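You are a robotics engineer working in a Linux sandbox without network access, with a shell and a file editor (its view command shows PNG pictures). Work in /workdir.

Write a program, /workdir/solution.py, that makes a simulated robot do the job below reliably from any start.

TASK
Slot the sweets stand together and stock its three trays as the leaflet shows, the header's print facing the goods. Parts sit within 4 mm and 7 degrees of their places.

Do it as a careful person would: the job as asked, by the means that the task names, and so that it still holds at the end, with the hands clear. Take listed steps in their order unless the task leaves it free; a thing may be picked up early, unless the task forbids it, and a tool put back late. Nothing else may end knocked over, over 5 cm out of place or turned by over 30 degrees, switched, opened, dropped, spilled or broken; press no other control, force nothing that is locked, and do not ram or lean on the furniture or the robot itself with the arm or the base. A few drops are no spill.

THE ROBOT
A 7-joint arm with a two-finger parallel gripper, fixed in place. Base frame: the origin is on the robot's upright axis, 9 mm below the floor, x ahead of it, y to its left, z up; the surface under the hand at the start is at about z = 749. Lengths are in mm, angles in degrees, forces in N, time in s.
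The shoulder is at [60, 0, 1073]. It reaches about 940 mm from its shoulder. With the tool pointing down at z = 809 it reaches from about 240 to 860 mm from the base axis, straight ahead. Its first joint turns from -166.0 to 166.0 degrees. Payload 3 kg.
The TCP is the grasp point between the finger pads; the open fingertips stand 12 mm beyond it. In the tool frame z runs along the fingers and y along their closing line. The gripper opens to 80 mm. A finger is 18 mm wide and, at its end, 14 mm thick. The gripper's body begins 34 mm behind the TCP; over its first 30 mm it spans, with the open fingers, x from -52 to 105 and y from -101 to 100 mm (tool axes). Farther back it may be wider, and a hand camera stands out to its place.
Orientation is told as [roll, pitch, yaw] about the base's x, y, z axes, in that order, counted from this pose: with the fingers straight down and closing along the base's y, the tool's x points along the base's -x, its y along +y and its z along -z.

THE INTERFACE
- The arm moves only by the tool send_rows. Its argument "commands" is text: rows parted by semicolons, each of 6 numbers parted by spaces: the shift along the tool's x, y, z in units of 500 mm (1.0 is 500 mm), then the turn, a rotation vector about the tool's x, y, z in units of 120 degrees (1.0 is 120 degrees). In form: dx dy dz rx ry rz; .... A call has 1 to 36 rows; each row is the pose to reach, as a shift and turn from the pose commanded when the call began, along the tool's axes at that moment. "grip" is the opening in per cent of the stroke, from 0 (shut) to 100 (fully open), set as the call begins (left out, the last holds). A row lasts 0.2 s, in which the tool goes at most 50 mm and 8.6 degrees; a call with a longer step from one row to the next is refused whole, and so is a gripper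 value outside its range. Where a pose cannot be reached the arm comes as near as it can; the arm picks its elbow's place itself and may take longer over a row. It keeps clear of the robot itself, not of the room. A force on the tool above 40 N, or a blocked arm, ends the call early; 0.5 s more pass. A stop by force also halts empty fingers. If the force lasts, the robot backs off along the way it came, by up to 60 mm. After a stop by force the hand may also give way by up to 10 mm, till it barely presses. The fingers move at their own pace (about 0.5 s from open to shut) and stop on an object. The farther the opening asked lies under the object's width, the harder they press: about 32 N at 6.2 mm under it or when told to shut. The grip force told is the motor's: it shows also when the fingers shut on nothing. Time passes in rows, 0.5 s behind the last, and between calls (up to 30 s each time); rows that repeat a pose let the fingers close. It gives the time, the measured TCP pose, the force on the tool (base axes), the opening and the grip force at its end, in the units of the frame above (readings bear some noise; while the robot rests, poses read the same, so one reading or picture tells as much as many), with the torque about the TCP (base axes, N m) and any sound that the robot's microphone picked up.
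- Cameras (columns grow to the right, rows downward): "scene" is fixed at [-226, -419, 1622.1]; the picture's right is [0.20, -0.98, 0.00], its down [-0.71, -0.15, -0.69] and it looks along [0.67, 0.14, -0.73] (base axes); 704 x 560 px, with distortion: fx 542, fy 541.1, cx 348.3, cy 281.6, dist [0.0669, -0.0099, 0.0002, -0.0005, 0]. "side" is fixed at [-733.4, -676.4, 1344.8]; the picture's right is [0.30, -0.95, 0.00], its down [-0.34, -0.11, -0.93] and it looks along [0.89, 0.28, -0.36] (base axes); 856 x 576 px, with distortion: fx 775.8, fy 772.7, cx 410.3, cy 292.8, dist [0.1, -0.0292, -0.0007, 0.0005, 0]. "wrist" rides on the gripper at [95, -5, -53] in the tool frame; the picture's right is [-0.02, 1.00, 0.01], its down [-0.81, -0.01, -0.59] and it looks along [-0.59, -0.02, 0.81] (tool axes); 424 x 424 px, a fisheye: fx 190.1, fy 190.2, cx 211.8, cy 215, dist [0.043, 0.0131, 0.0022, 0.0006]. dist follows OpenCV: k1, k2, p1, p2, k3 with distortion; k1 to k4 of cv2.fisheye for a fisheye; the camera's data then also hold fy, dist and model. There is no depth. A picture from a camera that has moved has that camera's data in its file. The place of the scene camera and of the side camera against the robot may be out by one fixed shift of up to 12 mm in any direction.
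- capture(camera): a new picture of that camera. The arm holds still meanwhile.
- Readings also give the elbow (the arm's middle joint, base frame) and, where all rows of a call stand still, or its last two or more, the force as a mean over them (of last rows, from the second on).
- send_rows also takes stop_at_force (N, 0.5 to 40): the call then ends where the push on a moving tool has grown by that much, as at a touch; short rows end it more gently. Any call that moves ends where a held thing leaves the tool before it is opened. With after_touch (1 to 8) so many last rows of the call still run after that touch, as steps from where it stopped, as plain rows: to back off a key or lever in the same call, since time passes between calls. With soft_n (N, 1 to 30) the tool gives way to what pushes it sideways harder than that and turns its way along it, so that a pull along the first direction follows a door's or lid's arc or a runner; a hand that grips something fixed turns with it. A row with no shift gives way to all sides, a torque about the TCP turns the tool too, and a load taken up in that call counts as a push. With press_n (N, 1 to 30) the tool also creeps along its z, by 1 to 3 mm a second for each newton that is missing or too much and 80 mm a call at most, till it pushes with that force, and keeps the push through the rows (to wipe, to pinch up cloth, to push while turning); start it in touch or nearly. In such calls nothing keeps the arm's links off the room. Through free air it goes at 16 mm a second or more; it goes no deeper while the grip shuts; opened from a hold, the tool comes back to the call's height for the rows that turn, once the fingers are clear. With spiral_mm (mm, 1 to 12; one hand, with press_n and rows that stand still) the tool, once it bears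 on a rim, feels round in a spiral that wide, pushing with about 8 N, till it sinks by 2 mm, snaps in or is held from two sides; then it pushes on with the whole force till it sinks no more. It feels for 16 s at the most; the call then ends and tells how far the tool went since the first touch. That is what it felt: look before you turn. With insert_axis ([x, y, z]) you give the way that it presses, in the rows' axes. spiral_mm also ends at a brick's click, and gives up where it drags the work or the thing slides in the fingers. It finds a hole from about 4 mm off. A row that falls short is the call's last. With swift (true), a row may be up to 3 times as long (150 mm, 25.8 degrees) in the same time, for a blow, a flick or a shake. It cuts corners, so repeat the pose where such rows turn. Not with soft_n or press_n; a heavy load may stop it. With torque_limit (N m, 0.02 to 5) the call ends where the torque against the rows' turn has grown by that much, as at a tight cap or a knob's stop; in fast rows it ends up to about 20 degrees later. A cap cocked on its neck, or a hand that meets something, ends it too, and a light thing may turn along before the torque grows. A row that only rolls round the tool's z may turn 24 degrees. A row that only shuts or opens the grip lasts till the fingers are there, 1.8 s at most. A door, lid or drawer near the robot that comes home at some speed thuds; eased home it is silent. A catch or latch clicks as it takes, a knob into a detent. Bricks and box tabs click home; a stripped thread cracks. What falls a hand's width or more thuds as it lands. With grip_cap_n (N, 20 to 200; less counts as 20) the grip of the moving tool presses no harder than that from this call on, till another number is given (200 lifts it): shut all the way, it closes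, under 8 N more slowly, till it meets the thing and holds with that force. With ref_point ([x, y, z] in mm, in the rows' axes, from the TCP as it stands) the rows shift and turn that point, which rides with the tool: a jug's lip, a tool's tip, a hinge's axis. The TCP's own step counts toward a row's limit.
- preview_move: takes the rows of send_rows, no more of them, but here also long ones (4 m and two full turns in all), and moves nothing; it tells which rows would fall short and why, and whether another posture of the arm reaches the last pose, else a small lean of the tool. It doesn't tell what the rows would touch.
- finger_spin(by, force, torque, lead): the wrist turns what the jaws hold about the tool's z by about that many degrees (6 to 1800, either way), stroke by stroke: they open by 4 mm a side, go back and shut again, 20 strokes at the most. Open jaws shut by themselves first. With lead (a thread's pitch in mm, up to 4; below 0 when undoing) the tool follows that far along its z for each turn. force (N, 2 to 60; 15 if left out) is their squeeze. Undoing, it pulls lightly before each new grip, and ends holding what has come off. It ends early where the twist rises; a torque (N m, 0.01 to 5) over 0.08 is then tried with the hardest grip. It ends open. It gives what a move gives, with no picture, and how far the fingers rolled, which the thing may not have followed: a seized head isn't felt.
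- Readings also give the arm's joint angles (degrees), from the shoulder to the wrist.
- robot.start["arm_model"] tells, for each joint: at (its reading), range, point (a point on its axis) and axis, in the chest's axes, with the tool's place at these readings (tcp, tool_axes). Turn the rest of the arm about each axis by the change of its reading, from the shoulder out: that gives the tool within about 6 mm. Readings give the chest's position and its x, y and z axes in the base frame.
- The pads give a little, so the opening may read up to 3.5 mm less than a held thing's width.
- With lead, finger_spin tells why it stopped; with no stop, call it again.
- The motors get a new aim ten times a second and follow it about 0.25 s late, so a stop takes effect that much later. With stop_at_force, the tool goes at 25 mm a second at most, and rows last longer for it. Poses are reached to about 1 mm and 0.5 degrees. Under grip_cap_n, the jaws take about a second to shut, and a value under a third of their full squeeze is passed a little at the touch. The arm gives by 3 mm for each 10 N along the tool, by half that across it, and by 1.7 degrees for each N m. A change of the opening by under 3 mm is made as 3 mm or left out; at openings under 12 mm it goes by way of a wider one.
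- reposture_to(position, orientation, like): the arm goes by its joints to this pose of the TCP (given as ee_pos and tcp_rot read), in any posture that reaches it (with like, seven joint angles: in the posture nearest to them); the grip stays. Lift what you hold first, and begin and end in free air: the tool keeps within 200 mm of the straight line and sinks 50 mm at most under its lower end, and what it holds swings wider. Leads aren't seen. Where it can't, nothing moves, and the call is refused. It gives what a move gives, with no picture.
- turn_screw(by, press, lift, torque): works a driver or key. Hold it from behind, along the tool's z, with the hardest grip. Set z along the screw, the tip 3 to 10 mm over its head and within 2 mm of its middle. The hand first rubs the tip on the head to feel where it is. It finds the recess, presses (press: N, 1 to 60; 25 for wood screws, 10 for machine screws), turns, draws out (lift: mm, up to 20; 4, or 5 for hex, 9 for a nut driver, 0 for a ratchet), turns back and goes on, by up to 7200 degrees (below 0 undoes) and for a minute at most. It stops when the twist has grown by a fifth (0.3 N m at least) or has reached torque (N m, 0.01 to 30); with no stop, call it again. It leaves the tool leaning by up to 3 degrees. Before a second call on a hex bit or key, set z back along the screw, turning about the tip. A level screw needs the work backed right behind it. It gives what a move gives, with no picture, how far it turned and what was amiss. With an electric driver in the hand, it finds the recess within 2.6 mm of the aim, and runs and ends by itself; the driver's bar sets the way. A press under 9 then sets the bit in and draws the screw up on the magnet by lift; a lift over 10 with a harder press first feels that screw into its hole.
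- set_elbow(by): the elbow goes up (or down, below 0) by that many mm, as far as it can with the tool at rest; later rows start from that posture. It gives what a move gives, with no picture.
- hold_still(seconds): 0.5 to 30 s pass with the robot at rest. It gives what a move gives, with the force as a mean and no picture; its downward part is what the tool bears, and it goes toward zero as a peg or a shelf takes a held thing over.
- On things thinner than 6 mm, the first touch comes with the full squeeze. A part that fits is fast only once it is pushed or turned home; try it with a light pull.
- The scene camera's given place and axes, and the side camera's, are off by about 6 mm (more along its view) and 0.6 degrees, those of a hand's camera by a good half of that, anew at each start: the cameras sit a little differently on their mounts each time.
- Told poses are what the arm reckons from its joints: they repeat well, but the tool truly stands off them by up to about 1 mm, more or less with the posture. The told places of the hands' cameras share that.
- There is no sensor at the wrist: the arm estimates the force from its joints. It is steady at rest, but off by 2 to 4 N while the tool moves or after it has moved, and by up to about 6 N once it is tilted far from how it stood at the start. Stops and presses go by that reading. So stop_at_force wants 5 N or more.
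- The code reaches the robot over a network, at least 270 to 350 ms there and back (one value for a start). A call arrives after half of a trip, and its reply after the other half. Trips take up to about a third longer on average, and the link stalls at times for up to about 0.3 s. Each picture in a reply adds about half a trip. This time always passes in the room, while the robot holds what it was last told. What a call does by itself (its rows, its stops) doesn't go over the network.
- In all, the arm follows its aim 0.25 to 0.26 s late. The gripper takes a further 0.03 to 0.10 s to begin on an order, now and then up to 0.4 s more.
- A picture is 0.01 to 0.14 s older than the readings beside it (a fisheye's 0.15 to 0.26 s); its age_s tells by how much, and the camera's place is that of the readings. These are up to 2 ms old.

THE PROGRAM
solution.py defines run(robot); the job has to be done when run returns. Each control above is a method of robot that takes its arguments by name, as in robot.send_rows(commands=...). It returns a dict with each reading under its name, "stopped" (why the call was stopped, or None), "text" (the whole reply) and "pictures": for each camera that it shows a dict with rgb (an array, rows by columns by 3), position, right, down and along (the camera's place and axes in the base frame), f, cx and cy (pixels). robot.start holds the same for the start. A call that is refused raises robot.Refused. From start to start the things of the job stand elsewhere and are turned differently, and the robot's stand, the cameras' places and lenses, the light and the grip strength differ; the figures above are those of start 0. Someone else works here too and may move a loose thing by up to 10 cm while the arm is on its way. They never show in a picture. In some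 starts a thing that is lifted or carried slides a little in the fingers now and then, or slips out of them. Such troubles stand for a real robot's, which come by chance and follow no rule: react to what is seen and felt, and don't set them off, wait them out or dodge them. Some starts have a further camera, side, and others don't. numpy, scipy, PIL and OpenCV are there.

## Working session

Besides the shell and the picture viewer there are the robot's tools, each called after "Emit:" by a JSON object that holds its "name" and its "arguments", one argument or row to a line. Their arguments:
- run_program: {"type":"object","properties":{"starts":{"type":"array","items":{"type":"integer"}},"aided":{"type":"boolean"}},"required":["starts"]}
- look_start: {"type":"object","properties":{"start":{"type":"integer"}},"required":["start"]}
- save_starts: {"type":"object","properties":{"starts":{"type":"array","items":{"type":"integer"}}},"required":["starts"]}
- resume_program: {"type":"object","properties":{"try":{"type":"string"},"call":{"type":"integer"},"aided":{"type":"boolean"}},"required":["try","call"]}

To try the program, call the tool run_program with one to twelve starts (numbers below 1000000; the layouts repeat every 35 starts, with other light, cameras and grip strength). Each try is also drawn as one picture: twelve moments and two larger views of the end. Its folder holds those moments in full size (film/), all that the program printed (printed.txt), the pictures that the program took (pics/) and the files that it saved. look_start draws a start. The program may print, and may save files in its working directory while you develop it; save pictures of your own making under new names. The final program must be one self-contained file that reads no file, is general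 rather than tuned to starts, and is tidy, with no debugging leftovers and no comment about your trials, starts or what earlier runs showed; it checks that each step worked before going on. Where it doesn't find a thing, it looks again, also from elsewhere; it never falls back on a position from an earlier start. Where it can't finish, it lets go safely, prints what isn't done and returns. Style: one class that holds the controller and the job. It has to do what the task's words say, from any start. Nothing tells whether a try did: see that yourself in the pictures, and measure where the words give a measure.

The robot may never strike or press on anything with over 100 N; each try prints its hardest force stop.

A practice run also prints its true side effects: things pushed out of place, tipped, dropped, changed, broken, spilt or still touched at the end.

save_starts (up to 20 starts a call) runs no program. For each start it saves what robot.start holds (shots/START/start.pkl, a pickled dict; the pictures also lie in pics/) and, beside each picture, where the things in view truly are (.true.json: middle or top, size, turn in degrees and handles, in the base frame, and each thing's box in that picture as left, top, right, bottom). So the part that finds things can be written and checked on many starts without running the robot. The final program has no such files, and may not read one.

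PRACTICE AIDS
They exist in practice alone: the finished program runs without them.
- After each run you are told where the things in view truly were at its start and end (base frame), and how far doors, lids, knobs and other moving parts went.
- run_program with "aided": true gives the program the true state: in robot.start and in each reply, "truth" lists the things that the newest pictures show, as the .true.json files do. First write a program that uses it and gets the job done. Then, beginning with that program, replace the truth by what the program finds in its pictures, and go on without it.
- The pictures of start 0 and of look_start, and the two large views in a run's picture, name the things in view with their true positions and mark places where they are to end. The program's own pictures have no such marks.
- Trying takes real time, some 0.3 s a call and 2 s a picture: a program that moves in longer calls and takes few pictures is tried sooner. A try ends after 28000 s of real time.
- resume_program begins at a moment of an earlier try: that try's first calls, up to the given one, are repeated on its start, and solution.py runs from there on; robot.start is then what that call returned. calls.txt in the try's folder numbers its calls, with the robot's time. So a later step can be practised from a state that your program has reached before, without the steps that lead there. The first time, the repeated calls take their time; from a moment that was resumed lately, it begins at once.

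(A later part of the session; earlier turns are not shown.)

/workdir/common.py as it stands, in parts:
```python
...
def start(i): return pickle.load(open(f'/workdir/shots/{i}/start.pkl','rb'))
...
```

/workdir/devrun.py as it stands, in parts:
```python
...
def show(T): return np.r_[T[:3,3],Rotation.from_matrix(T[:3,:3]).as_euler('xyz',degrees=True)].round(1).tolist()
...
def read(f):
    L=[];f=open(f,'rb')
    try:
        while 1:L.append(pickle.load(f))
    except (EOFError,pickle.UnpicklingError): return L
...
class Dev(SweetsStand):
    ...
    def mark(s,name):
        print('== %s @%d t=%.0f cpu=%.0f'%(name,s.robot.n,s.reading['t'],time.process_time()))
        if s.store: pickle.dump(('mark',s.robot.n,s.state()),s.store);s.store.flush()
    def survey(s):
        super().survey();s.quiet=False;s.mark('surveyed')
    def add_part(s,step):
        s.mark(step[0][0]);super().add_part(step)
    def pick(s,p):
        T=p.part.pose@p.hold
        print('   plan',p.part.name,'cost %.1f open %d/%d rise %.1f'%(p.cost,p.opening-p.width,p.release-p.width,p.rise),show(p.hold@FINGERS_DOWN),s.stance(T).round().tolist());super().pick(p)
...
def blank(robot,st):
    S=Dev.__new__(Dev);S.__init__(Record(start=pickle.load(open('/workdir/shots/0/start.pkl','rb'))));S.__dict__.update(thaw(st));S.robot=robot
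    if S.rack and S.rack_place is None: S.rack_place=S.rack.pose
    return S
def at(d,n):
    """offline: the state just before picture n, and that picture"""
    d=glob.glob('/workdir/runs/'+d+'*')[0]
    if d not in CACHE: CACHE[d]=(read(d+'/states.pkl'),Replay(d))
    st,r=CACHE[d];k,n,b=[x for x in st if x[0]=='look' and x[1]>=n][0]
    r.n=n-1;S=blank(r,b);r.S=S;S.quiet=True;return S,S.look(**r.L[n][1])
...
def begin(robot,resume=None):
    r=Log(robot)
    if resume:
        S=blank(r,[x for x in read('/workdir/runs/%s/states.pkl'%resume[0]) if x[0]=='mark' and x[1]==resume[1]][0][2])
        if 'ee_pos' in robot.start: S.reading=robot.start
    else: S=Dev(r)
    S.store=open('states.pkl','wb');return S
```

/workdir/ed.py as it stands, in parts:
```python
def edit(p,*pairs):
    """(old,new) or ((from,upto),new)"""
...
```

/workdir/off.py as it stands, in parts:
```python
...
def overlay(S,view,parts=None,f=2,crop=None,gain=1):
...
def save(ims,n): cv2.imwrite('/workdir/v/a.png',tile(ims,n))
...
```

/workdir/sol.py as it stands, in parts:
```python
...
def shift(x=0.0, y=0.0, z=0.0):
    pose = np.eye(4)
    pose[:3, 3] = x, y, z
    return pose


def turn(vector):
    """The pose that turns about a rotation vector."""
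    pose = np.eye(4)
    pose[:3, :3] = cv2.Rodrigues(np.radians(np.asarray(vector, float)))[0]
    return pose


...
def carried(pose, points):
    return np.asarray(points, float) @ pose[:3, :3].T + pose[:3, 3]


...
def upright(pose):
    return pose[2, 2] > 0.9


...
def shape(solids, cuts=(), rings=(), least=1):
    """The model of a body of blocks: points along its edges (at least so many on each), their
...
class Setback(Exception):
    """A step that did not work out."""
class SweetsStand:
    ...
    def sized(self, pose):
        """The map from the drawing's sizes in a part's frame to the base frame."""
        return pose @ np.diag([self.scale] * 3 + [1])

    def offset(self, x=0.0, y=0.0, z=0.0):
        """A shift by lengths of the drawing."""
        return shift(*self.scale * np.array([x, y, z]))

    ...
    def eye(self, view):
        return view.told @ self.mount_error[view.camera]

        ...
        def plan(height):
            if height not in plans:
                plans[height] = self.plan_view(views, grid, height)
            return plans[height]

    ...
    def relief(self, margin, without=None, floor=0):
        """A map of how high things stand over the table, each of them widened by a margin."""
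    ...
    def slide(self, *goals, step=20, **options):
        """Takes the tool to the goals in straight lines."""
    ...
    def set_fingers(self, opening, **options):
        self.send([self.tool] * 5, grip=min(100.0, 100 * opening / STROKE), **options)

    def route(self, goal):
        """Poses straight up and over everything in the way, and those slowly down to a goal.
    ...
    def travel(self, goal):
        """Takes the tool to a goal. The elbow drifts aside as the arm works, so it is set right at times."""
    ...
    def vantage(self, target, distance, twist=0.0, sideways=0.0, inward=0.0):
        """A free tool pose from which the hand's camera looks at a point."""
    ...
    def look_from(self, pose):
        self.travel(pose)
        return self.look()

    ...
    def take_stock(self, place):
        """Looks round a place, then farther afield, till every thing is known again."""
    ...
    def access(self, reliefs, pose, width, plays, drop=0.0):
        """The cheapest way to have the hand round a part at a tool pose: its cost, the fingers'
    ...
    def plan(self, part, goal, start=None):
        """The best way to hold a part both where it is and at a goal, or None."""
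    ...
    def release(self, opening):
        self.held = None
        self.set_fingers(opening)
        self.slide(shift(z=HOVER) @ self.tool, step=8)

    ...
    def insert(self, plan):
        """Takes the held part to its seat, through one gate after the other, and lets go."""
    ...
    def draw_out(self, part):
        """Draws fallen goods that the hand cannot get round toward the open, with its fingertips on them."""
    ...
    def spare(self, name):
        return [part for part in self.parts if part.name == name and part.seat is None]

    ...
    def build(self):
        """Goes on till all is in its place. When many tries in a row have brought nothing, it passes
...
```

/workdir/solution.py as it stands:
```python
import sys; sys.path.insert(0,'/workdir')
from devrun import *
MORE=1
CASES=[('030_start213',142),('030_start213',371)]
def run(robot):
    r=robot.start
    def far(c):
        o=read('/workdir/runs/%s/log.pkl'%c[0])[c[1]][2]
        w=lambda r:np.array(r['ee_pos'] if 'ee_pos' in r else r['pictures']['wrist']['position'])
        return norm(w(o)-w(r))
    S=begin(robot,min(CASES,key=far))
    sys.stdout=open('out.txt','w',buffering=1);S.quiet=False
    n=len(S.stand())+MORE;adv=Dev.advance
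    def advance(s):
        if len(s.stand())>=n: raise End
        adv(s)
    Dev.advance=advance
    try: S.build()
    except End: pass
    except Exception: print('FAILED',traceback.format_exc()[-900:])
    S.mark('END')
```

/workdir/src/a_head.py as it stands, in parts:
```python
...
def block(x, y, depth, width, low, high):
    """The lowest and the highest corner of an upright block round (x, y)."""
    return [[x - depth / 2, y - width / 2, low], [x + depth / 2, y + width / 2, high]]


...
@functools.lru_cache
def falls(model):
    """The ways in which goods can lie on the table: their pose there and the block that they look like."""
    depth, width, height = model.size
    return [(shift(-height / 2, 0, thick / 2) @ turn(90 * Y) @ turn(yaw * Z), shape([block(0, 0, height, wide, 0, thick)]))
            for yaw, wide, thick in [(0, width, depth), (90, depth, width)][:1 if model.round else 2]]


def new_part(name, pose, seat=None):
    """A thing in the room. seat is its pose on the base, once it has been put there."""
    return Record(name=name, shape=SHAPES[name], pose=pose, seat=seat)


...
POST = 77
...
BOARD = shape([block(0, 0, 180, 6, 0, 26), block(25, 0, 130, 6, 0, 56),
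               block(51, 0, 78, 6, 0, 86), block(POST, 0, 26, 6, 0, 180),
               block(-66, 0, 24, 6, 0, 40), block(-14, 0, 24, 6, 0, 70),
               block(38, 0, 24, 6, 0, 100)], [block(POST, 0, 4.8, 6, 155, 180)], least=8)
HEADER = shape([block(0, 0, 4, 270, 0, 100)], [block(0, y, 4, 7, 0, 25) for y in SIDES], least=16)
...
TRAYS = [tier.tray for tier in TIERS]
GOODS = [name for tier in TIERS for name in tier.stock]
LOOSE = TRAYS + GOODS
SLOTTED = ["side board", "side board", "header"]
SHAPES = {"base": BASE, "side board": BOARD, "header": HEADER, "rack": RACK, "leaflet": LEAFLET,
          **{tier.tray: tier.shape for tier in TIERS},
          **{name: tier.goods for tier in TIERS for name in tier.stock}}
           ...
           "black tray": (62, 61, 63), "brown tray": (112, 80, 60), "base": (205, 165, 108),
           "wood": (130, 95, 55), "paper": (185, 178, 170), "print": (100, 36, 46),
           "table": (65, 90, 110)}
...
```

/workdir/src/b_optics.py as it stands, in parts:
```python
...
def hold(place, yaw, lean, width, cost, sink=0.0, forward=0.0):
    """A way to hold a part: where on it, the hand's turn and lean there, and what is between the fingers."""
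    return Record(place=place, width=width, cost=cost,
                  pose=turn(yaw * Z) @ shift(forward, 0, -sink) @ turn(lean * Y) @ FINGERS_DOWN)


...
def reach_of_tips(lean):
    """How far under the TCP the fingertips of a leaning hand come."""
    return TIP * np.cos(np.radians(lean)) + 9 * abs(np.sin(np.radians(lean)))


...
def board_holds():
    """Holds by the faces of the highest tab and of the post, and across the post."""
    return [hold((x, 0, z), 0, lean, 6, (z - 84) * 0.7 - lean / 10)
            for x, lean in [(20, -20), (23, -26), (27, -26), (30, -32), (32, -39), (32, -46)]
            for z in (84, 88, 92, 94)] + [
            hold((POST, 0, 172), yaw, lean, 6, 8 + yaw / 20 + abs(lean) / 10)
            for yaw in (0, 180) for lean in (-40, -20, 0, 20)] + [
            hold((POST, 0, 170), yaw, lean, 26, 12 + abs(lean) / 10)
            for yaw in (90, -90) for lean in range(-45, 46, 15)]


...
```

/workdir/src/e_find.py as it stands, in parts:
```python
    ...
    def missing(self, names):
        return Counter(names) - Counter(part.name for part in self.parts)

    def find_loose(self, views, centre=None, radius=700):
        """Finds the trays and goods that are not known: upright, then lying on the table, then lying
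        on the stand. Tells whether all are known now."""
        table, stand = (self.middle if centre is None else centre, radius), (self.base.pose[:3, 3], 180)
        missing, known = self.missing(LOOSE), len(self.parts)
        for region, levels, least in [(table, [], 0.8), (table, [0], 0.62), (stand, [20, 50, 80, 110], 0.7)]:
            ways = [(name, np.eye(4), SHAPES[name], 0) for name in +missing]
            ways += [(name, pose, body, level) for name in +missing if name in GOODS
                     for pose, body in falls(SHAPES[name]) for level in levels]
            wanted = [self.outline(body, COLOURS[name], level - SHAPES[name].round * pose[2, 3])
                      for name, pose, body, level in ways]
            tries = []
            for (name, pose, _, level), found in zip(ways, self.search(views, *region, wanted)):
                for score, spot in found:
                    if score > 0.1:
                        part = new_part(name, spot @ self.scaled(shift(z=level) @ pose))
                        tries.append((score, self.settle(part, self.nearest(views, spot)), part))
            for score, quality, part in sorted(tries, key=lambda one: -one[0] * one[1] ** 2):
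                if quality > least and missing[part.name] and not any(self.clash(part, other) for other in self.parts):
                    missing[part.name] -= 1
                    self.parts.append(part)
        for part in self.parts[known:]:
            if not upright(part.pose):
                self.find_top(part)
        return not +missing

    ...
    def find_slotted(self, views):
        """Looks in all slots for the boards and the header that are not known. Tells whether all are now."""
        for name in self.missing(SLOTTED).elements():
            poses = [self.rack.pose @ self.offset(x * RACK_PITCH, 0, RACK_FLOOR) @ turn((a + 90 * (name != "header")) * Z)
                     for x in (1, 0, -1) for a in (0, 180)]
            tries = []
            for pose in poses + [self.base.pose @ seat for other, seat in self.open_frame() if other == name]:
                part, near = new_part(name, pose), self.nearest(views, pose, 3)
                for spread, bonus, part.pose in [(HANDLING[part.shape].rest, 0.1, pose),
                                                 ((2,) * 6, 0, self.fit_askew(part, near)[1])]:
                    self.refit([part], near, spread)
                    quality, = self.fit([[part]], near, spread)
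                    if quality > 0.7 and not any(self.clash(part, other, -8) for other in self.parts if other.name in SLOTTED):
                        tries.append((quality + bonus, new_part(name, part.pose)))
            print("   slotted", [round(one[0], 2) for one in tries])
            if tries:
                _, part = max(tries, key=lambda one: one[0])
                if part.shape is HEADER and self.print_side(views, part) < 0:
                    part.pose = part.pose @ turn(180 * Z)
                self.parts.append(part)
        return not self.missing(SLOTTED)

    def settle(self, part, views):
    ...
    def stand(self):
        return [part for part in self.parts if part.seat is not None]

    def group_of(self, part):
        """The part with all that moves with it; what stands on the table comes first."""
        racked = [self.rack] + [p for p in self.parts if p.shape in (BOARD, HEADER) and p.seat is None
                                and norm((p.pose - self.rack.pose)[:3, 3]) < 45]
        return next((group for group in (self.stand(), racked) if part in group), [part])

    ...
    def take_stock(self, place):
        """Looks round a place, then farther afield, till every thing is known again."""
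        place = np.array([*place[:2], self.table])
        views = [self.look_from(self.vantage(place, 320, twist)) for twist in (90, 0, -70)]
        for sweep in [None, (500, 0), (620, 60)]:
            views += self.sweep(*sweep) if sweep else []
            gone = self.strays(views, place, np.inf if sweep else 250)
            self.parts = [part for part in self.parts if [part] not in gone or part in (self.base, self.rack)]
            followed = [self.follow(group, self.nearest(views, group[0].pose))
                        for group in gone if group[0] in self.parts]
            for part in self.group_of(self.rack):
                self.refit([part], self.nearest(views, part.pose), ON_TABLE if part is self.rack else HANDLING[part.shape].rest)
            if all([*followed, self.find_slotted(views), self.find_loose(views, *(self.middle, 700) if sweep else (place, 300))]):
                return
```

```bash
cd /workdir && cat > stub_lay.py <<'E'
"""lays goods down beside the stand, to practise fetching them"""
import sys; sys.path.insert(0,'/workdir')
from devrun import *
def run(robot):
    S=begin(robot,('030_start218',312))
    sys.stdout=open('out.txt','w',buffering=1);S.quiet=False
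    try:
        for name in ('cherry pack','raisin tube','rose pack'):
            S.mark(name)
            P=min((q for p in S.spare(name) if (q:=S.plan(p,p.pose))),key=lambda q:q.cost);p=P.part
            R=[S.relief(4,p)];opts=[]
            for side in (1,-1):
              for x in (0,30,-30,60):
                for far in (162,170,180):
                  for a in range(0,360,90):
                    g=S.base.pose@S.offset(x,side*far,22)@turn(-side*42*X)@turn(a*Z);T=g@P.hold
                    if abs(T[2,1])<.1 and not any(norm((o.pose-g@shift(z=60))[:2,3])<65 for o in S.parts if o is not p): opts.append((S.access(R,T,P.width,[12])[0]+far/5,T))
            c,T=min(opts,key=lambda o:o[0]);print('lay',c)
            if c==np.inf: continue
            S.pick(P);S.slide(shift(z=25)@S.tool,step=6);S.travel(T);S.release(P.width+12);S.parts.remove(p)
            S.take_stock(T[:3,3])
            for q in S.spare(name):
                if not upright(q.pose): print('plan',bool(S.plan(q,q.pose)),'middle',carried(S.sized(q.pose),q.shape.size*Z/2).round());S.draw_out(q)
            print('now',[carried(S.sized(q.pose),q.shape.size*Z/2).round() for q in S.spare(name) if not upright(q.pose)])
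    except Exception: print('FAILED',traceback.format_exc()[-900:])
    S.mark('END')
E
cp stub_lay.py solution.py
```

```text
(no output)
```

Emit:
{"name": "resume_program", "arguments": {
  "try": "030_start218",
  "call": 312,
  "aided": true
}}

```text
start 218: the program ran to its end; ended at 851 s after 57 calls; force stops 0; side effects: none; picture: runs/033_start218/film.png
truly, at the start (base frame, mm): side board middle [725.0, 313.0, 833.0], turned -31.0 degrees; side board middle [755.0, 295.0, 833.0], turned -31.0 degrees; white stand tray middle [421.0, 431.0, 748.0], turned -69.0 degrees; mint gum pack middle [682.0, -230.0, 768.0], turned -135.0 degrees; mint gum pack middle [592.0, -454.0, 768.0], turned 45.0 degrees; lemon drop pack middle [732.0, -64.0, 768.0], turned 133.0 degrees; cherry drop pack middle [489.0, -200.0, 768.0], turned -98.0 degrees; cherry drop pack middle [763.0, -10.0, 768.0], turned 140.0 degrees; black stand tray middle [322.0, 370.0, 748.0], turned -81.0 degrees; hazelnut tube middle [568.0, -140.0, 776.0], turned 168.0 degrees; peanut tube middle [561.0, -196.0, 776.0], turned 52.0 degrees; raisin tube middle [433.0, -301.0, 776.0], turned 80.0 degrees; peanut tube middle [527.0, -317.0, 776.0], turned -15.0 degrees; hazelnut tube middle [406.0, 138.0, 776.0], turned 178.0 degrees; brown stand tray middle [517.0, 408.0, 748.0], turned -62.0 degrees; rose delight pack middle [673.0, -145.0, 775.0], turned 176.0 degrees
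truly, at the end (base frame, mm): side board middle [575.0, -42.0, 832.0], turned -82.0 degrees; side board middle [543.0, 200.0, 832.0], turned -82.0 degrees; white stand tray middle [494.0, 71.0, 778.0], turned -82.0 degrees; mint gum pack middle [489.0, 116.0, 803.0], turned -82.0 degrees; mint gum pack middle [483.0, 159.0, 803.0], turned 98.0 degrees; lemon drop pack middle [494.0, 70.0, 803.0], turned -82.0 degrees; cherry drop pack middle [489.0, -200.0, 768.0], turned -98.0 degrees; cherry drop pack middle [481.0, 384.0, 749.0], turned -173.0 degrees; black stand tray middle [546.0, 77.0, 808.0], turned -82.0 degrees; hazelnut tube middle [568.0, -140.0, 776.0], turned 168.0 degrees; peanut tube middle [561.0, -196.0, 776.0], turned 52.0 degrees; raisin tube middle [433.0, -301.0, 776.0], turned 80.0 degrees; peanut tube middle [527.0, -317.0, 776.0], turned -15.0 degrees; hazelnut tube middle [406.0, 138.0, 776.0], turned 178.0 degrees; brown stand tray middle [597.0, 84.0, 838.0], turned -82.0 degrees; rose delight pack middle [673.0, -145.0, 775.0], turned 176.0 degrees
```

```bash
cd /workdir && cut -c1-160 runs/033*/out.txt
```

```text
== cherry pack @0 t=706 cpu=1
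lay 37.05785585483322
   plan cherry pack cost 3.9 open 18/10 rise 0.0 [0.0, 0.0, 44.2, 0.0, 0.0, 0.0] [601.0, -26.0, -291.0, -0.0, 0.0, 25.0]
   width 39.3 39.1 18.7
   top 0.33 0.43 19
FOUND True [('cherry pack', [588.8, 313.8, 748.8, 67.4, 89.4, -15.4])]
plan True middle [593. 284. 749.]
   out [ 610.   30. -301.   -0.    0.  -97.] [-110.  102.] 60.0
   top 0.34 0.43 27
FOUND True [('cherry pack', [478.2, 414.1, 748.5, 103.4, 89.1, 20.5])]
now [array([482., 384., 748.])]
== raisin tube @57 t=850 cpu=9
FAILED Traceback (most recent call last):
  File "solution.py", line 18, in run
    c,T=min(opts,key=lambda o:o[0]);print('lay',c)
        ~~~^^^^^^^^^^^^^^^^^^^^^^^^
ValueError: min() iterable argument is empty

== END @57 t=850 cpu=9
```

```bash
cd /workdir && python3 - <<'E'
from ed import edit
edit('src/a_head.py',(('def falls(model)','def new_part'),'''def falls(model):
    """The ways in which goods or a board can lie on the table: their pose there and what they look like."""
    boxes = [block(0, 0, *model.size[:2], 0, model.size[2])] if model.round else model.boxes
    poses = [shift(-model.size[2] / 2, 0, model.size[abs(yaw) // 90] / 2) @ turn(90 * Y) @ turn(yaw * Z)
             for yaw in ((0,) if model.round else (90, -90) if model is BOARD else (0, 90))]
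    return [(pose, shape(np.sort(carried(pose, boxes), axis=1))) for pose in poses]


'''),
('''"wood": (130, 95, 55),''','''"side board": (190, 140, 95), "wood": (130, 95, 55),'''),
('''SLOTTED = ["side board", "side board", "header"]''','''BOARDS = ["side board"] * 2
SLOTTED = BOARDS + ["header"]'''))
edit('src/b_optics.py',('''    """Holds by the faces of the highest tab and of the post, and across the post."""''',
'''    """Holds by the faces of the highest tab and of the post, across the post, and with only the
    fingertips across it, for a board that lies flat."""'''),
('''            for yaw in (90, -90) for lean in range(-45, 46, 15)]
''','''            for yaw in (90, -90) for lean in range(-45, 46, 15)] + [
            hold((POST, 0, z), yaw, lean, 26, z / 4, forward=np.sign(lean) * (reach_of_tips(90 - abs(lean)) - 1.5))
            for z in (125, 165) for yaw in (90, -90) for lean in (45, -45, 54, -54, 90, -90)]
'''))
edit('src/e_find.py',('''        """Finds the trays and goods that are not known: upright, then lying on the table, then lying
        on the stand. Tells whether all are known now."""''','''        """Finds the trays and goods that are not known: upright, then lying on the table, as a board
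        may too, then lying on the stand. Tells whether all are known now."""'''),
("missing, known = self.missing(LOOSE), len(self.parts)","missing, known = self.missing(LOOSE + BOARDS), len(self.parts)"),
("ways = [(name, np.eye(4), SHAPES[name], 0) for name in +missing]","ways = [(name, np.eye(4), SHAPES[name], 0) for name in +missing if name in LOOSE]"),
("for name in +missing if name in GOODS\n","for name in +missing if name not in TRAYS\n"),
("            if not upright(part.pose):\n                self.find_top","            if part.name in GOODS and not upright(part.pose):\n                self.find_top"),
('''if p.shape in (BOARD, HEADER) and p.seat is None
                                and norm''','''if p.name in SLOTTED and p.seat is None
                                and upright(p.pose) and norm'''),
('''            if all([*followed, self.find_slotted(views), self.find_loose(views, *(self.middle, 700) if sweep else (place, 300))]):
                return''','''            self.find_slotted(views)
            self.find_loose(views, *(self.middle, 700) if sweep else (place, 300))
            if all(followed) and not self.missing(LOOSE + SLOTTED):
                return'''),
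(" that are not known. Tells whether all are now."," that are not known."),
("        return not self.missing(SLOTTED)\n",""))
E
sh build.sh; cat > stub_drop.py <<'E'
"""lets a part go on its way, to practise picking it up again"""
import sys; sys.path.insert(0,'/workdir')
from devrun import *
NAME,MORE='side board',1
def run(robot):
    S=begin(robot)
    sys.stdout=open('out.txt','w',buffering=1)
    rng=np.random.default_rng(int(abs(robot.start['ee_pos'][1])*10));st=dict(n=None)
    ins,adv=Dev.insert,Dev.advance
    def insert(s,plan):
        if NAME in plan.part.name and st['n'] is None:
            st['n']=len(s.stand())+MORE
            over,_=s.route(shift(z=60)@s.base.pose@plan.seat@plan.twin@plan.hold)
            k=int(len(over)*rng.uniform(.3,.9));s.slide(*over[:k],step=45);print('LET GO',k,len(over),show(plan.part.pose))
            s.held=None;s.set_fingers(plan.width+14);s.parts.remove(plan.part);raise Setback('let go')
        ins(s,plan)
    def advance(s):
        if st['n'] and (len(s.stand())>=st['n'] or s.missing(SLOTTED+LOOSE)): raise End
        adv(s)
    Dev.insert,Dev.advance=insert,advance
    try: S.build()
    except End: pass
    except Exception: print('FAILED',traceback.format_exc()[-900:])
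    S.mark('END');print('missing',dict(S.missing(SLOTTED+LOOSE)))
E
cp stub_drop.py solution.py; grep -c "effort" runs/022*/out.txt | head -3; grep -L "draw" runs/02[26]*/out.txt | tr '\n' ' '
```

```text
runs/022_start16/out.txt:1
runs/022_start17/out.txt:1
runs/022_start18/out.txt:1
runs/022_start17/out.txt runs/022_start18/out.txt runs/022_start19/out.txt runs/022_start20/out.txt runs/022_start21/out.txt runs/022_start22/out.txt runs/022_start23/out.txt runs/022_start24/out.txt runs/022_start25/out.txt runs/026_start26/out.txt runs/026_start32/out.txt runs/026_start33/out.txt 
```

Emit:
{"name": "run_program", "arguments": {
  "starts": [16,17,20,28],
  "aided": true
}}

```text
start 16: the program ran to its end; ended at 369 s after 127 calls; force stops 0; side effects: st side0 was dropped, not set down; picture: runs/034_start16/film.png
truly, at the start (base frame, mm): side board middle [151.0, 758.0, 827.0], turned 75.0 degrees; side board middle [159.0, 790.0, 827.0], turned 75.0 degrees; white stand tray middle [26.0, 705.0, 747.0], turned -36.0 degrees; mint gum pack middle [721.0, 188.0, 766.0], turned 31.0 degrees; mint gum pack middle [447.0, 551.0, 766.0], turned -142.0 degrees; lemon drop pack middle [508.0, 143.0, 766.0], turned 167.0 degrees; cherry drop pack middle [677.0, 409.0, 766.0], turned -29.0 degrees; cherry drop pack middle [497.0, 69.0, 766.0], turned -157.0 degrees; black stand tray middle [129.0, 392.0, 747.0], turned 143.0 degrees; hazelnut tube middle [528.0, 347.0, 773.0], turned -58.0 degrees; peanut tube middle [475.0, 425.0, 773.0], turned -124.0 degrees; raisin tube middle [614.0, 257.0, 773.0], turned 42.0 degrees; peanut tube middle [474.0, 202.0, 773.0], turned -45.0 degrees; hazelnut tube middle [373.0, 312.0, 773.0],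 turned -2.0 degrees; brown stand tray middle [-87.0, 636.0, 747.0], turned 157.0 degrees; rose delight pack middle [494.0, 696.0, 773.0], turned 76.0 degrees
truly, at the end (base frame, mm): side board middle [272.0, 584.0, 839.0], turned 23.0 degrees; side board middle [153.0, 754.0, 827.0], turned 75.0 degrees; white stand tray middle [26.0, 705.0, 747.0], turned -36.0 degrees; mint gum pack middle [721.0, 188.0, 766.0], turned 31.0 degrees; mint gum pack middle [447.0, 551.0, 766.0], turned -142.0 degrees; lemon drop pack middle [508.0, 143.0, 766.0], turned 167.0 degrees; cherry drop pack middle [677.0, 409.0, 766.0], turned -29.0 degrees; cherry drop pack middle [497.0, 69.0, 766.0], turned -157.0 degrees; black stand tray middle [129.0, 392.0, 747.0], turned 143.0 degrees; hazelnut tube middle [528.0, 347.0, 773.0], turned -58.0 degrees; peanut tube middle [475.0, 425.0, 773.0], turned -124.0 degrees; raisin tube middle [614.0, 257.0, 773.0], turned 42.0 degrees; peanut tube middle [474.0, 202.0, 773.0], turned -45.0 degrees; hazelnut tube middle [373.0, 312.0, 773.0], turned -2.0 degrees; brown stand tray middle [-87.0, 636.0, 747.0], turned 157.0 degrees; rose delight pack middle [623.0, 141.0, 773.0], turned 90.0 degrees

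start 17: the program ran to its end; ended at 310 s after 108 calls; force stops 0; side effects: none; picture: runs/034_start17/film.png
truly, at the start (base frame, mm): side board middle [510.0, 594.0, 823.0], turned 27.0 degrees; side board middle [540.0, 609.0, 823.0], turned 27.0 degrees; white stand tray middle [236.0, 590.0, 743.0], turned -37.0 degrees; mint gum pack middle [667.0, 444.0, 761.0], turned 52.0 degrees; mint gum pack middle [639.0, -111.0, 761.0], turned -66.0 degrees; lemon drop pack middle [396.0, 152.0, 761.0], turned 49.0 degrees; cherry drop pack middle [753.0, 1.0, 761.0], turned -32.0 degrees; cherry drop pack middle [370.0, 226.0, 761.0], turned 128.0 degrees; black stand tray middle [359.0, 623.0, 743.0], turned 125.0 degrees; hazelnut tube middle [908.0, 36.0, 769.0], turned -123.0 degrees; peanut tube middle [727.0, 83.0, 769.0], turned -153.0 degrees; raisin tube middle [450.0, 67.0, 769.0], turned 81.0 degrees; peanut tube middle [760.0, 252.0, 769.0], turned 83.0 degrees; hazelnut tube middle [579.0, 7.0, 769.0], turned 137.0 degrees; brown stand tray middle [239.0, 441.0, 743.0], turned -53.0 degrees; rose delight pack middle [656.0, -211.0, 769.0], turned 2.0 degrees
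truly, at the end (base frame, mm): side board middle [645.0, 478.0, 799.0], turned 51.0 degrees; side board middle [540.0, 610.0, 823.0], turned 27.0 degrees; white stand tray middle [236.0, 590.0, 743.0], turned -37.0 degrees; mint gum pack middle [734.0, -95.0, 761.0], turned 90.0 degrees; mint gum pack middle [639.0, -111.0, 761.0], turned -66.0 degrees; lemon drop pack middle [396.0, 152.0, 761.0], turned 49.0 degrees; cherry drop pack middle [753.0, 1.0, 761.0], turned -32.0 degrees; cherry drop pack middle [370.0, 226.0, 761.0], turned 128.0 degrees; black stand tray middle [359.0, 623.0, 743.0], turned 125.0 degrees; hazelnut tube middle [908.0, 36.0, 769.0], turned -123.0 degrees; peanut tube middle [727.0, 83.0, 769.0], turned -153.0 degrees; raisin tube middle [450.0, 67.0, 769.0], turned 81.0 degrees; peanut tube middle [760.0, 252.0, 769.0], turned 83.0 degrees; hazelnut tube middle [579.0, 7.0, 769.0], turned 137.0 degrees; brown stand tray middle [239.0, 441.0, 743.0], turned -53.0 degrees; rose delight pack middle [656.0, -211.0, 769.0], turned 2.0 degrees

start 20: the program ran to its end; ended at 341 s after 127 calls; force stops 0; side effects: none; picture: runs/034_start20/film.png
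truly, at the start (base frame, mm): side board middle [91.0, 737.0, 828.0], turned 44.0 degrees; side board middle [116.0, 761.0, 828.0], turned 44.0 degrees; white stand tray middle [-36.0, 604.0, 747.0], turned -60.0 degrees; mint gum pack middle [557.0, 247.0, 765.0], turned -73.0 degrees; mint gum pack middle [442.0, 582.0, 765.0], turned 1.0 degrees; lemon drop pack middle [547.0, 411.0, 765.0], turned -16.0 degrees; cherry drop pack middle [517.0, 341.0, 765.0], turned 88.0 degrees; cherry drop pack middle [487.0, 475.0, 765.0], turned -89.0 degrees; black stand tray middle [40.0, 669.0, 747.0], turned -49.0 degrees; hazelnut tube middle [400.0, 130.0, 773.0], turned -173.0 degrees; peanut tube middle [401.0, 259.0, 773.0], turned -157.0 degrees; raisin tube middle [486.0, 400.0, 773.0], turned 41.0 degrees; peanut tube middle [538.0, 164.0, 773.0], turned -76.0 degrees; hazelnut tube middle [717.0, 158.0, 773.0], turned 121.0 degrees; brown stand tray middle [175.0, 359.0, 747.0], turned 143.0 degrees; rose delight pack middle [497.0, 49.0, 773.0], turned -135.0 degrees
truly, at the end (base frame, mm): side board middle [212.0, 649.0, 818.0], turned 28.0 degrees; side board middle [384.0, 436.0, 827.0], turned -29.0 degrees; white stand tray middle [-36.0, 604.0, 747.0], turned -60.0 degrees; mint gum pack middle [557.0, 247.0, 765.0], turned -73.0 degrees; mint gum pack middle [460.0, 204.0, 765.0], turned -87.0 degrees; lemon drop pack middle [547.0, 411.0, 765.0], turned -16.0 degrees; cherry drop pack middle [517.0, 341.0, 765.0], turned 88.0 degrees; cherry drop pack middle [487.0, 475.0, 765.0], turned -89.0 degrees; black stand tray middle [40.0, 669.0, 747.0], turned -49.0 degrees; hazelnut tube middle [400.0, 130.0, 773.0], turned -173.0 degrees; peanut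 tube middle [401.0, 259.0, 773.0], turned -157.0 degrees; raisin tube middle [486.0, 400.0, 773.0], turned 41.0 degrees; peanut tube middle [538.0, 164.0, 773.0], turned -76.0 degrees; hazelnut tube middle [717.0, 158.0, 773.0], turned 121.0 degrees; brown stand tray middle [175.0, 359.0, 747.0], turned 143.0 degrees; rose delight pack middle [497.0, 49.0, 773.0], turned -135.0 degrees

start 28: the program ran to its end; ended at 327 s after 116 calls; force stops 0; side effects: none; picture: runs/034_start28/film.png
truly, at the start (base frame, mm): side board middle [265.0, 742.0, 833.0], turned 79.0 degrees; side board middle [271.0, 775.0, 833.0], turned 79.0 degrees; white stand tray middle [49.0, 559.0, 752.0], turned 125.0 degrees; mint gum pack middle [655.0, 401.0, 770.0], turned -161.0 degrees; mint gum pack middle [827.0, 216.0, 770.0], turned 7.0 degrees; lemon drop pack middle [521.0, 182.0, 770.0], turned -141.0 degrees; cherry drop pack middle [451.0, 171.0, 770.0], turned 22.0 degrees; cherry drop pack middle [619.0, 483.0, 770.0], turned 161.0 degrees; black stand tray middle [195.0, 655.0, 752.0], turned -46.0 degrees; hazelnut tube middle [523.0, 75.0, 778.0], turned -11.0 degrees; peanut tube middle [530.0, 597.0, 778.0], turned 77.0 degrees; raisin tube middle [549.0, 148.0, 778.0], turned 165.0 degrees; peanut tube middle [595.0, 321.0, 778.0], turned 47.0 degrees; hazelnut tube middle [316.0, 275.0, 778.0], turned -39.0 degrees; brown stand tray middle [96.0, 642.0, 752.0], turned 131.0 degrees; rose delight pack middle [517.0, 263.0, 778.0], turned 39.0 degrees
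truly, at the end (base frame, mm): side board middle [263.0, 571.0, 766.0], turned 169.0 degrees; side board middle [262.0, 738.0, 833.0], turned 57.0 degrees; white stand tray middle [49.0, 559.0, 752.0], turned 125.0 degrees; mint gum pack middle [655.0, 401.0, 770.0], turned -161.0 degrees; mint gum pack middle [827.0, 216.0, 770.0], turned 7.0 degrees; lemon drop pack middle [521.0, 182.0, 770.0], turned -141.0 degrees; cherry drop pack middle [451.0, 171.0, 770.0], turned 22.0 degrees; cherry drop pack middle [619.0, 483.0, 770.0], turned 161.0 degrees; black stand tray middle [195.0, 655.0, 752.0], turned -46.0 degrees; hazelnut tube middle [523.0, 75.0, 778.0], turned -11.0 degrees; peanut tube middle [530.0, 597.0, 778.0], turned 77.0 degrees; raisin tube middle [549.0, 148.0, 778.0], turned 165.0 degrees; peanut tube middle [595.0, 321.0, 778.0], turned 47.0 degrees; hazelnut tube middle [316.0, 275.0, 778.0], turned -39.0 degrees; brown stand tray middle [96.0, 642.0, 752.0], turned 131.0 degrees; rose delight pack middle [517.0, 263.0, 778.0], turned 39.0 degrees
```

```bash
cd /workdir && for d in runs/034*; do echo "## $d"; sed -n '/LET GO/,$p' $d/out.txt | cut -c1-200 | uniq | head -24; done
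```

```text
## runs/034_start16
LET GO 11 22 [272.5, 584.7, 825.9, -0.2, 0.3, 113.0]
Setback: let go
   slotted []
FOUND False []
   slotted []
FOUND False []
   slotted []
FOUND False []
== END @127 t=369 cpu=225
missing {'side board': 1}
## runs/034_start17
LET GO 8 19 [566.1, 444.7, 821.6, 0.1, -0.1, 85.4]
Setback: let go
   slotted []
FOUND False []
   slotted []
FOUND False []
   slotted []
FOUND False []
== END @108 t=310 cpu=216
missing {'side board': 1}
## runs/034_start20
LET GO 10 24 [199.0, 672.4, 855.5, -0.3, -0.3, 114.8]
Setback: let go
   slotted []
FOUND True [('side board', [168.6, 399.7, 740.6, 94.9, 0.4, 143.6])]
== side board @78 t=209 cpu=87
   plan side board cost 15.8 open 18/10 rise 0.0 [74.5, 0.0, 166.5, 0.0, -20.0, 0.0] [815.0, 90.0, -165.0, 14.0, -14.0, 44.0]
   width 5.6 5.8 22.9
   gate [0 0] [0. 0.] False [1.1 1.1 0.4] 15.0
   gate [0 0] [0. 0.] False [ 0.3 -0.3 -3.5] 6.1
   gate [0 0] [-0.3  0.5] True [ 1.2  0.4 -6. ] 4.4
   off [ 1.   0.5 -0.1  0.   0.1 -0. ] [-1.1, 0.9, 10.3]
   press [ 479.   52. -281.   -0.    0.    9.] [ 0.6  0.1 -0.8] [-3.8, -3.6, 14.7]
   sits side board [0.89 0.74] [ 0.2 -0.  -0. ] [ 0.7 -0. ]
   leant -2.4
   plan side board cost 11.3 open 18/10 rise 0.0 [74.5, 0.0, 166.5, 0.0, 0.0, 0.0] [617.0, 54.0, -165.0, 1.0, 0.0, 7.0]
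   width 5.9 5.8 23.2
   sits side board [0.93 0.77] [-0.  0. -0.] [ 0.3 -0. ]
== END @127 t=340 cpu=96
missing {}
## runs/034_start28
LET GO 6 16 [287.9, 659.4, 828.8, 0.1, -0.4, 169.3]
Setback: let go
   slotted []
FOUND False []
   slotted []
FOUND False []
   slotted []
FOUND False []
== END @116 t=327 cpu=230
missing {'side board': 1}
```

```bash
cd /workdir && cat > t24.py <<'E'
from off import *
import re
ims=[]
for d in sorted(glob.glob('runs/'+sys.argv[1]+'_*')):
    st=read(d+'/states.pkl');L=[m for k,m,b in st if k=='look' and (S:=blank(None,b)).steps and S.missing(SLOTTED+LOOSE)]
    for n in L[:2]:
        S,v=at(d[5:],n);ims.append(overlay(S,v,parts=[],f=1))
save(ims,4)
E
python3 t24.py 034
```

```text
(no output)
```

View /workdir/v/a.png

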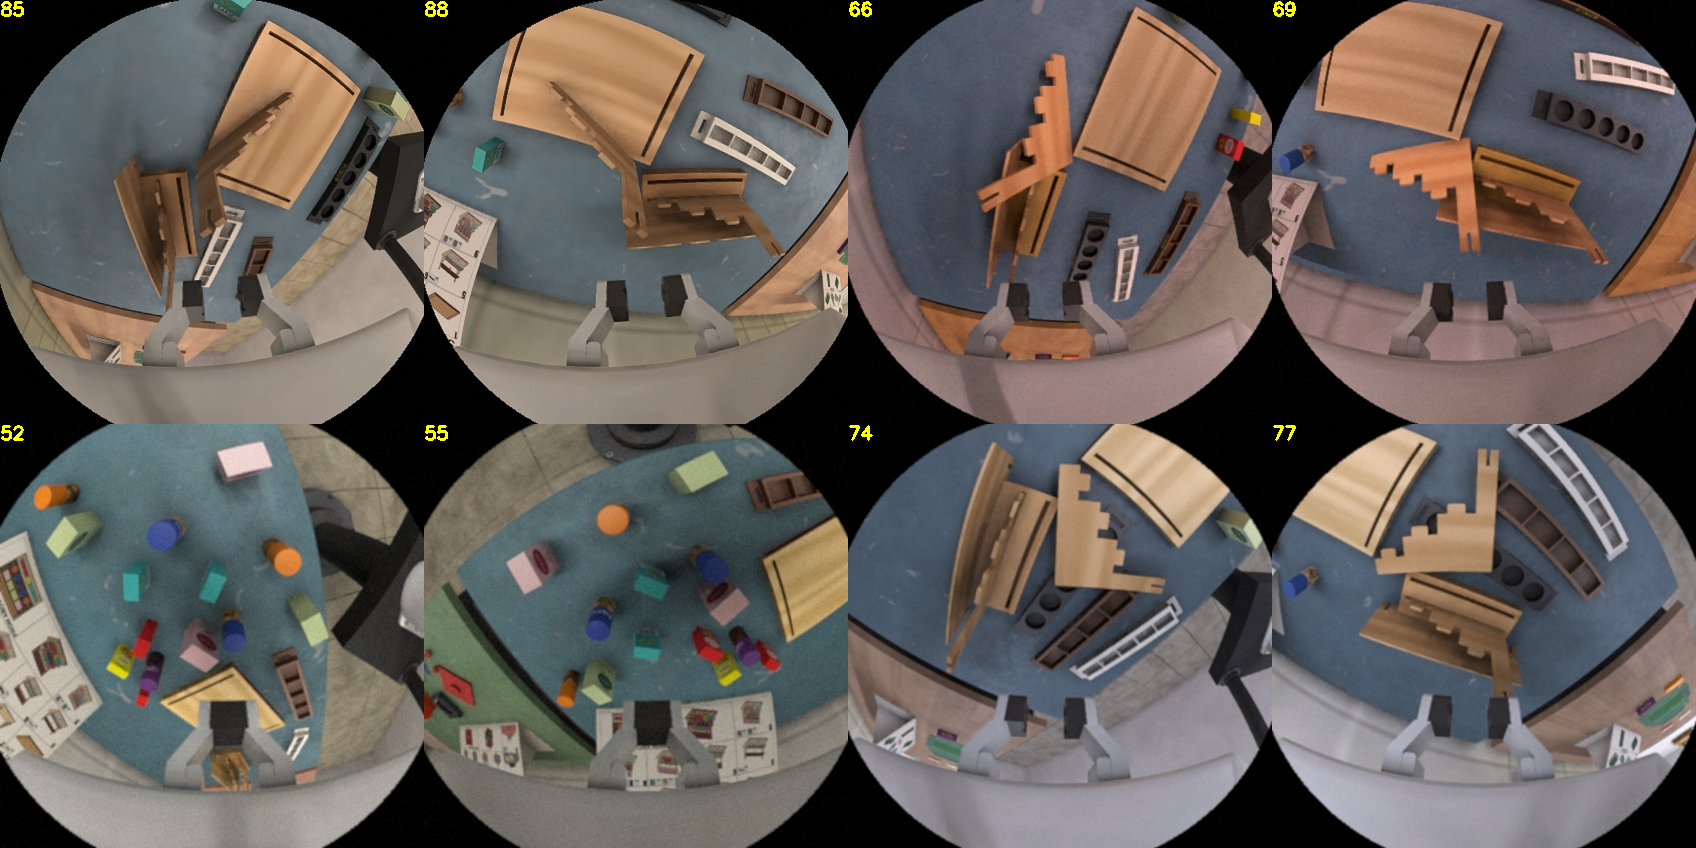

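```bash
cd /workdir
cat > stub_drop2.py <<'E'
"""lets several parts go on their way and takes a ring of pictures after each"""
import sys; sys.path.insert(0,'/workdir')
from devrun import *
def run(robot):
    S=begin(robot)
    sys.stdout=open('out.txt','w',buffering=1)
    rng=np.random.default_rng(int(abs(robot.start['ee_pos'][1])*10)+1);st=dict(drop=False);D=[]
    ins=Dev.insert
    def insert(s,plan):
        if not st['drop']: return ins(s,plan)
        over,_=s.route(shift(z=60)@s.base.pose@plan.seat@plan.twin@plan.hold)
        k=int(len(over)*rng.uniform(.2,.95));s.slide(*over[:k],step=45);print('LET GO',plan.part.name,k,len(over),show(plan.part.pose))
        s.held=None;s.set_fingers(plan.width+14);s.parts.remove(plan.part);place=np.r_[plan.part.pose[:2,3],s.table]
        s.slide(shift(z=100)@s.tool);s.set_fingers(80)
        V=[s.look_from(s.vantage(place,400,t)).n for t in (180,125,70,15,-40,-95)];D.append((plan.part.name,place,V))
        pickle.dump(D,open('drops.pkl','wb'))
    Dev.insert=insert
    try:
        S.survey();S.clear_surroundings=lambda:None;del S.clear_surroundings;Dev.clear_surroundings=lambda s:None
        mode=int(open('/workdir/mode').read())
        if mode==0:
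            st['drop']=True;S.advance();S.add_part(S.steps[1]);S.add_part(S.steps[3])
        else:
            while len(S.stand())<6: S.advance()
            st['drop']=True
            for k in (4,5,6,7): S.add_part(S.steps[k])
    except Exception: print('FAILED',traceback.format_exc()[-900:])
    S.mark('END')
E
cp stub_drop2.py solution.py; echo 0 > mode
```

```text
(no output)
```

Emit:
{"name": "run_program", "arguments": {
  "starts": [17,20,23],
  "aided": true
}}

```text
start 17: the program ran to its end; ended at 251 s after 109 calls; force stops 0; side effects: st side0 was dropped, not set down; picture: runs/035_start17/film.png
truly, at the start (base frame, mm): side board middle [510.0, 594.0, 823.0], turned 27.0 degrees; side board middle [540.0, 609.0, 823.0], turned 27.0 degrees; white stand tray middle [236.0, 590.0, 743.0], turned -37.0 degrees; mint gum pack middle [667.0, 444.0, 761.0], turned 52.0 degrees; mint gum pack middle [639.0, -111.0, 761.0], turned -66.0 degrees; lemon drop pack middle [396.0, 152.0, 761.0], turned 49.0 degrees; cherry drop pack middle [753.0, 1.0, 761.0], turned -32.0 degrees; cherry drop pack middle [370.0, 226.0, 761.0], turned 128.0 degrees; black stand tray middle [359.0, 623.0, 743.0], turned 125.0 degrees; hazelnut tube middle [908.0, 36.0, 769.0], turned -123.0 degrees; peanut tube middle [727.0, 83.0, 769.0], turned -153.0 degrees; raisin tube middle [450.0, 67.0, 769.0], turned 81.0 degrees; peanut tube middle [760.0, 252.0, 769.0], turned 83.0 degrees; hazelnut tube middle [579.0, 7.0, 769.0], turned 137.0 degrees; brown stand tray middle [239.0, 441.0, 743.0], turned -53.0 degrees; rose delight pack middle [656.0, -211.0, 769.0], turned 2.0 degrees
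truly, at the end (base frame, mm): side board middle [544.0, 519.0, 840.0], turned 11.0 degrees; side board middle [540.0, 609.0, 823.0], turned 27.0 degrees; white stand tray middle [414.0, 479.0, 754.0], turned -44.0 degrees; mint gum pack middle [667.0, 444.0, 761.0], turned 52.0 degrees; mint gum pack middle [639.0, -111.0, 761.0], turned -66.0 degrees; lemon drop pack middle [396.0, 152.0, 761.0], turned 49.0 degrees; cherry drop pack middle [753.0, 1.0, 761.0], turned -32.0 degrees; cherry drop pack middle [370.0, 226.0, 761.0], turned 128.0 degrees; black stand tray middle [359.0, 623.0, 743.0], turned 125.0 degrees; hazelnut tube middle [908.0, 36.0, 769.0], turned -123.0 degrees; peanut tube middle [727.0, 83.0, 769.0], turned -153.0 degrees; raisin tube middle [450.0, 67.0, 769.0], turned 81.0 degrees; peanut tube middle [760.0, 252.0, 769.0], turned 83.0 degrees; hazelnut tube middle [579.0, 7.0, 769.0], turned 137.0 degrees; brown stand tray middle [323.0, 400.0, 743.0], turned -53.0 degrees; rose delight pack middle [656.0, -211.0, 769.0], turned 2.0 degrees

start 20: the program ran to its end; ended at 311 s after 136 calls; force stops 0; side effects: st white was dropped, not set down; picture: runs/035_start20/film.png
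truly, at the start (base frame, mm): side board middle [91.0, 737.0, 828.0], turned 44.0 degrees; side board middle [116.0, 761.0, 828.0], turned 44.0 degrees; white stand tray middle [-36.0, 604.0, 747.0], turned -60.0 degrees; mint gum pack middle [557.0, 247.0, 765.0], turned -73.0 degrees; mint gum pack middle [442.0, 582.0, 765.0], turned 1.0 degrees; lemon drop pack middle [547.0, 411.0, 765.0], turned -16.0 degrees; cherry drop pack middle [517.0, 341.0, 765.0], turned 88.0 degrees; cherry drop pack middle [487.0, 475.0, 765.0], turned -89.0 degrees; black stand tray middle [40.0, 669.0, 747.0], turned -49.0 degrees; hazelnut tube middle [400.0, 130.0, 773.0], turned -173.0 degrees; peanut tube middle [401.0, 259.0, 773.0], turned -157.0 degrees; raisin tube middle [486.0, 400.0, 773.0], turned 41.0 degrees; peanut tube middle [538.0, 164.0, 773.0], turned -76.0 degrees; hazelnut tube middle [717.0, 158.0, 773.0], turned 121.0 degrees; brown stand tray middle [175.0, 359.0, 747.0], turned 143.0 degrees; rose delight pack middle [497.0, 49.0, 773.0], turned -135.0 degrees
truly, at the end (base frame, mm): side board middle [420.0, 579.0, 752.0], turned -119.0 degrees; side board middle [116.0, 761.0, 828.0], turned 44.0 degrees; white stand tray middle [19.0, 589.0, 747.0], turned -58.0 degrees; mint gum pack middle [557.0, 247.0, 765.0], turned -73.0 degrees; mint gum pack middle [442.0, 582.0, 765.0], turned 1.0 degrees; lemon drop pack middle [547.0, 411.0, 765.0], turned -16.0 degrees; cherry drop pack middle [517.0, 341.0, 765.0], turned 88.0 degrees; cherry drop pack middle [487.0, 475.0, 765.0], turned -89.0 degrees; black stand tray middle [40.0, 669.0, 747.0], turned -49.0 degrees; hazelnut tube middle [400.0, 130.0, 773.0], turned -173.0 degrees; peanut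 tube middle [401.0, 259.0, 773.0], turned -157.0 degrees; raisin tube middle [486.0, 400.0, 773.0], turned 41.0 degrees; peanut tube middle [538.0, 164.0, 773.0], turned -76.0 degrees; hazelnut tube middle [717.0, 158.0, 773.0], turned 121.0 degrees; brown stand tray middle [200.0, 402.0, 755.0], turned 151.0 degrees; rose delight pack middle [497.0, 49.0, 773.0], turned -135.0 degrees

start 23: the program ran to its end; ended at 313 s after 135 calls; force stops 0; side effects: st white was dropped, not set down; picture: runs/035_start23/film.png
truly, at the start (base frame, mm): side board middle [647.0, 406.0, 824.0], turned 2.0 degrees; side board middle [680.0, 407.0, 824.0], turned 2.0 degrees; white stand tray middle [493.0, 500.0, 743.0], turned -80.0 degrees; mint gum pack middle [331.0, 126.0, 762.0], turned 40.0 degrees; mint gum pack middle [370.0, 17.0, 762.0], turned 115.0 degrees; lemon drop pack middle [382.0, -44.0, 762.0], turned -33.0 degrees; cherry drop pack middle [394.0, -283.0, 762.0], turned 141.0 degrees; cherry drop pack middle [584.0, -54.0, 762.0], turned 83.0 degrees; black stand tray middle [323.0, 472.0, 743.0], turned -92.0 degrees; hazelnut tube middle [600.0, -318.0, 769.0], turned -72.0 degrees; peanut tube middle [658.0, -197.0, 769.0], turned -43.0 degrees; raisin tube middle [475.0, -246.0, 769.0], turned -172.0 degrees; peanut tube middle [727.0, -156.0, 769.0], turned -137.0 degrees; hazelnut tube middle [478.0, -83.0, 769.0], turned -149.0 degrees; brown stand tray middle [392.0, 504.0, 743.0], turned -90.0 degrees; rose delight pack middle [725.0, 87.0, 769.0], turned 48.0 degrees
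truly, at the end (base frame, mm): side board middle [520.0, 384.0, 736.0], turned -73.0 degrees; side board middle [679.0, 407.0, 824.0], turned 2.0 degrees; white stand tray middle [606.0, 236.0, 760.0], turned -72.0 degrees; mint gum pack middle [331.0, 126.0, 762.0], turned 40.0 degrees; mint gum pack middle [370.0, 17.0, 762.0], turned 115.0 degrees; lemon drop pack middle [382.0, -44.0, 762.0], turned -33.0 degrees; cherry drop pack middle [394.0, -283.0, 762.0], turned 141.0 degrees; cherry drop pack middle [584.0, -54.0, 762.0], turned 83.0 degrees; black stand tray middle [323.0, 472.0, 743.0], turned -92.0 degrees; hazelnut tube middle [600.0, -318.0, 769.0], turned -72.0 degrees; peanut tube middle [658.0, -197.0, 769.0], turned -43.0 degrees; raisin tube middle [475.0, -246.0, 769.0], turned -172.0 degrees; peanut tube middle [727.0, -156.0, 769.0], turned -137.0 degrees; hazelnut tube middle [478.0, -83.0, 769.0], turned -149.0 degrees; brown stand tray middle [469.0, 396.0, 753.0], turned -91.0 degrees; rose delight pack middle [725.0, 87.0, 769.0], turned 48.0 degrees
```

```bash
cd /workdir && echo 1 > mode
```

```text
(no output)
```

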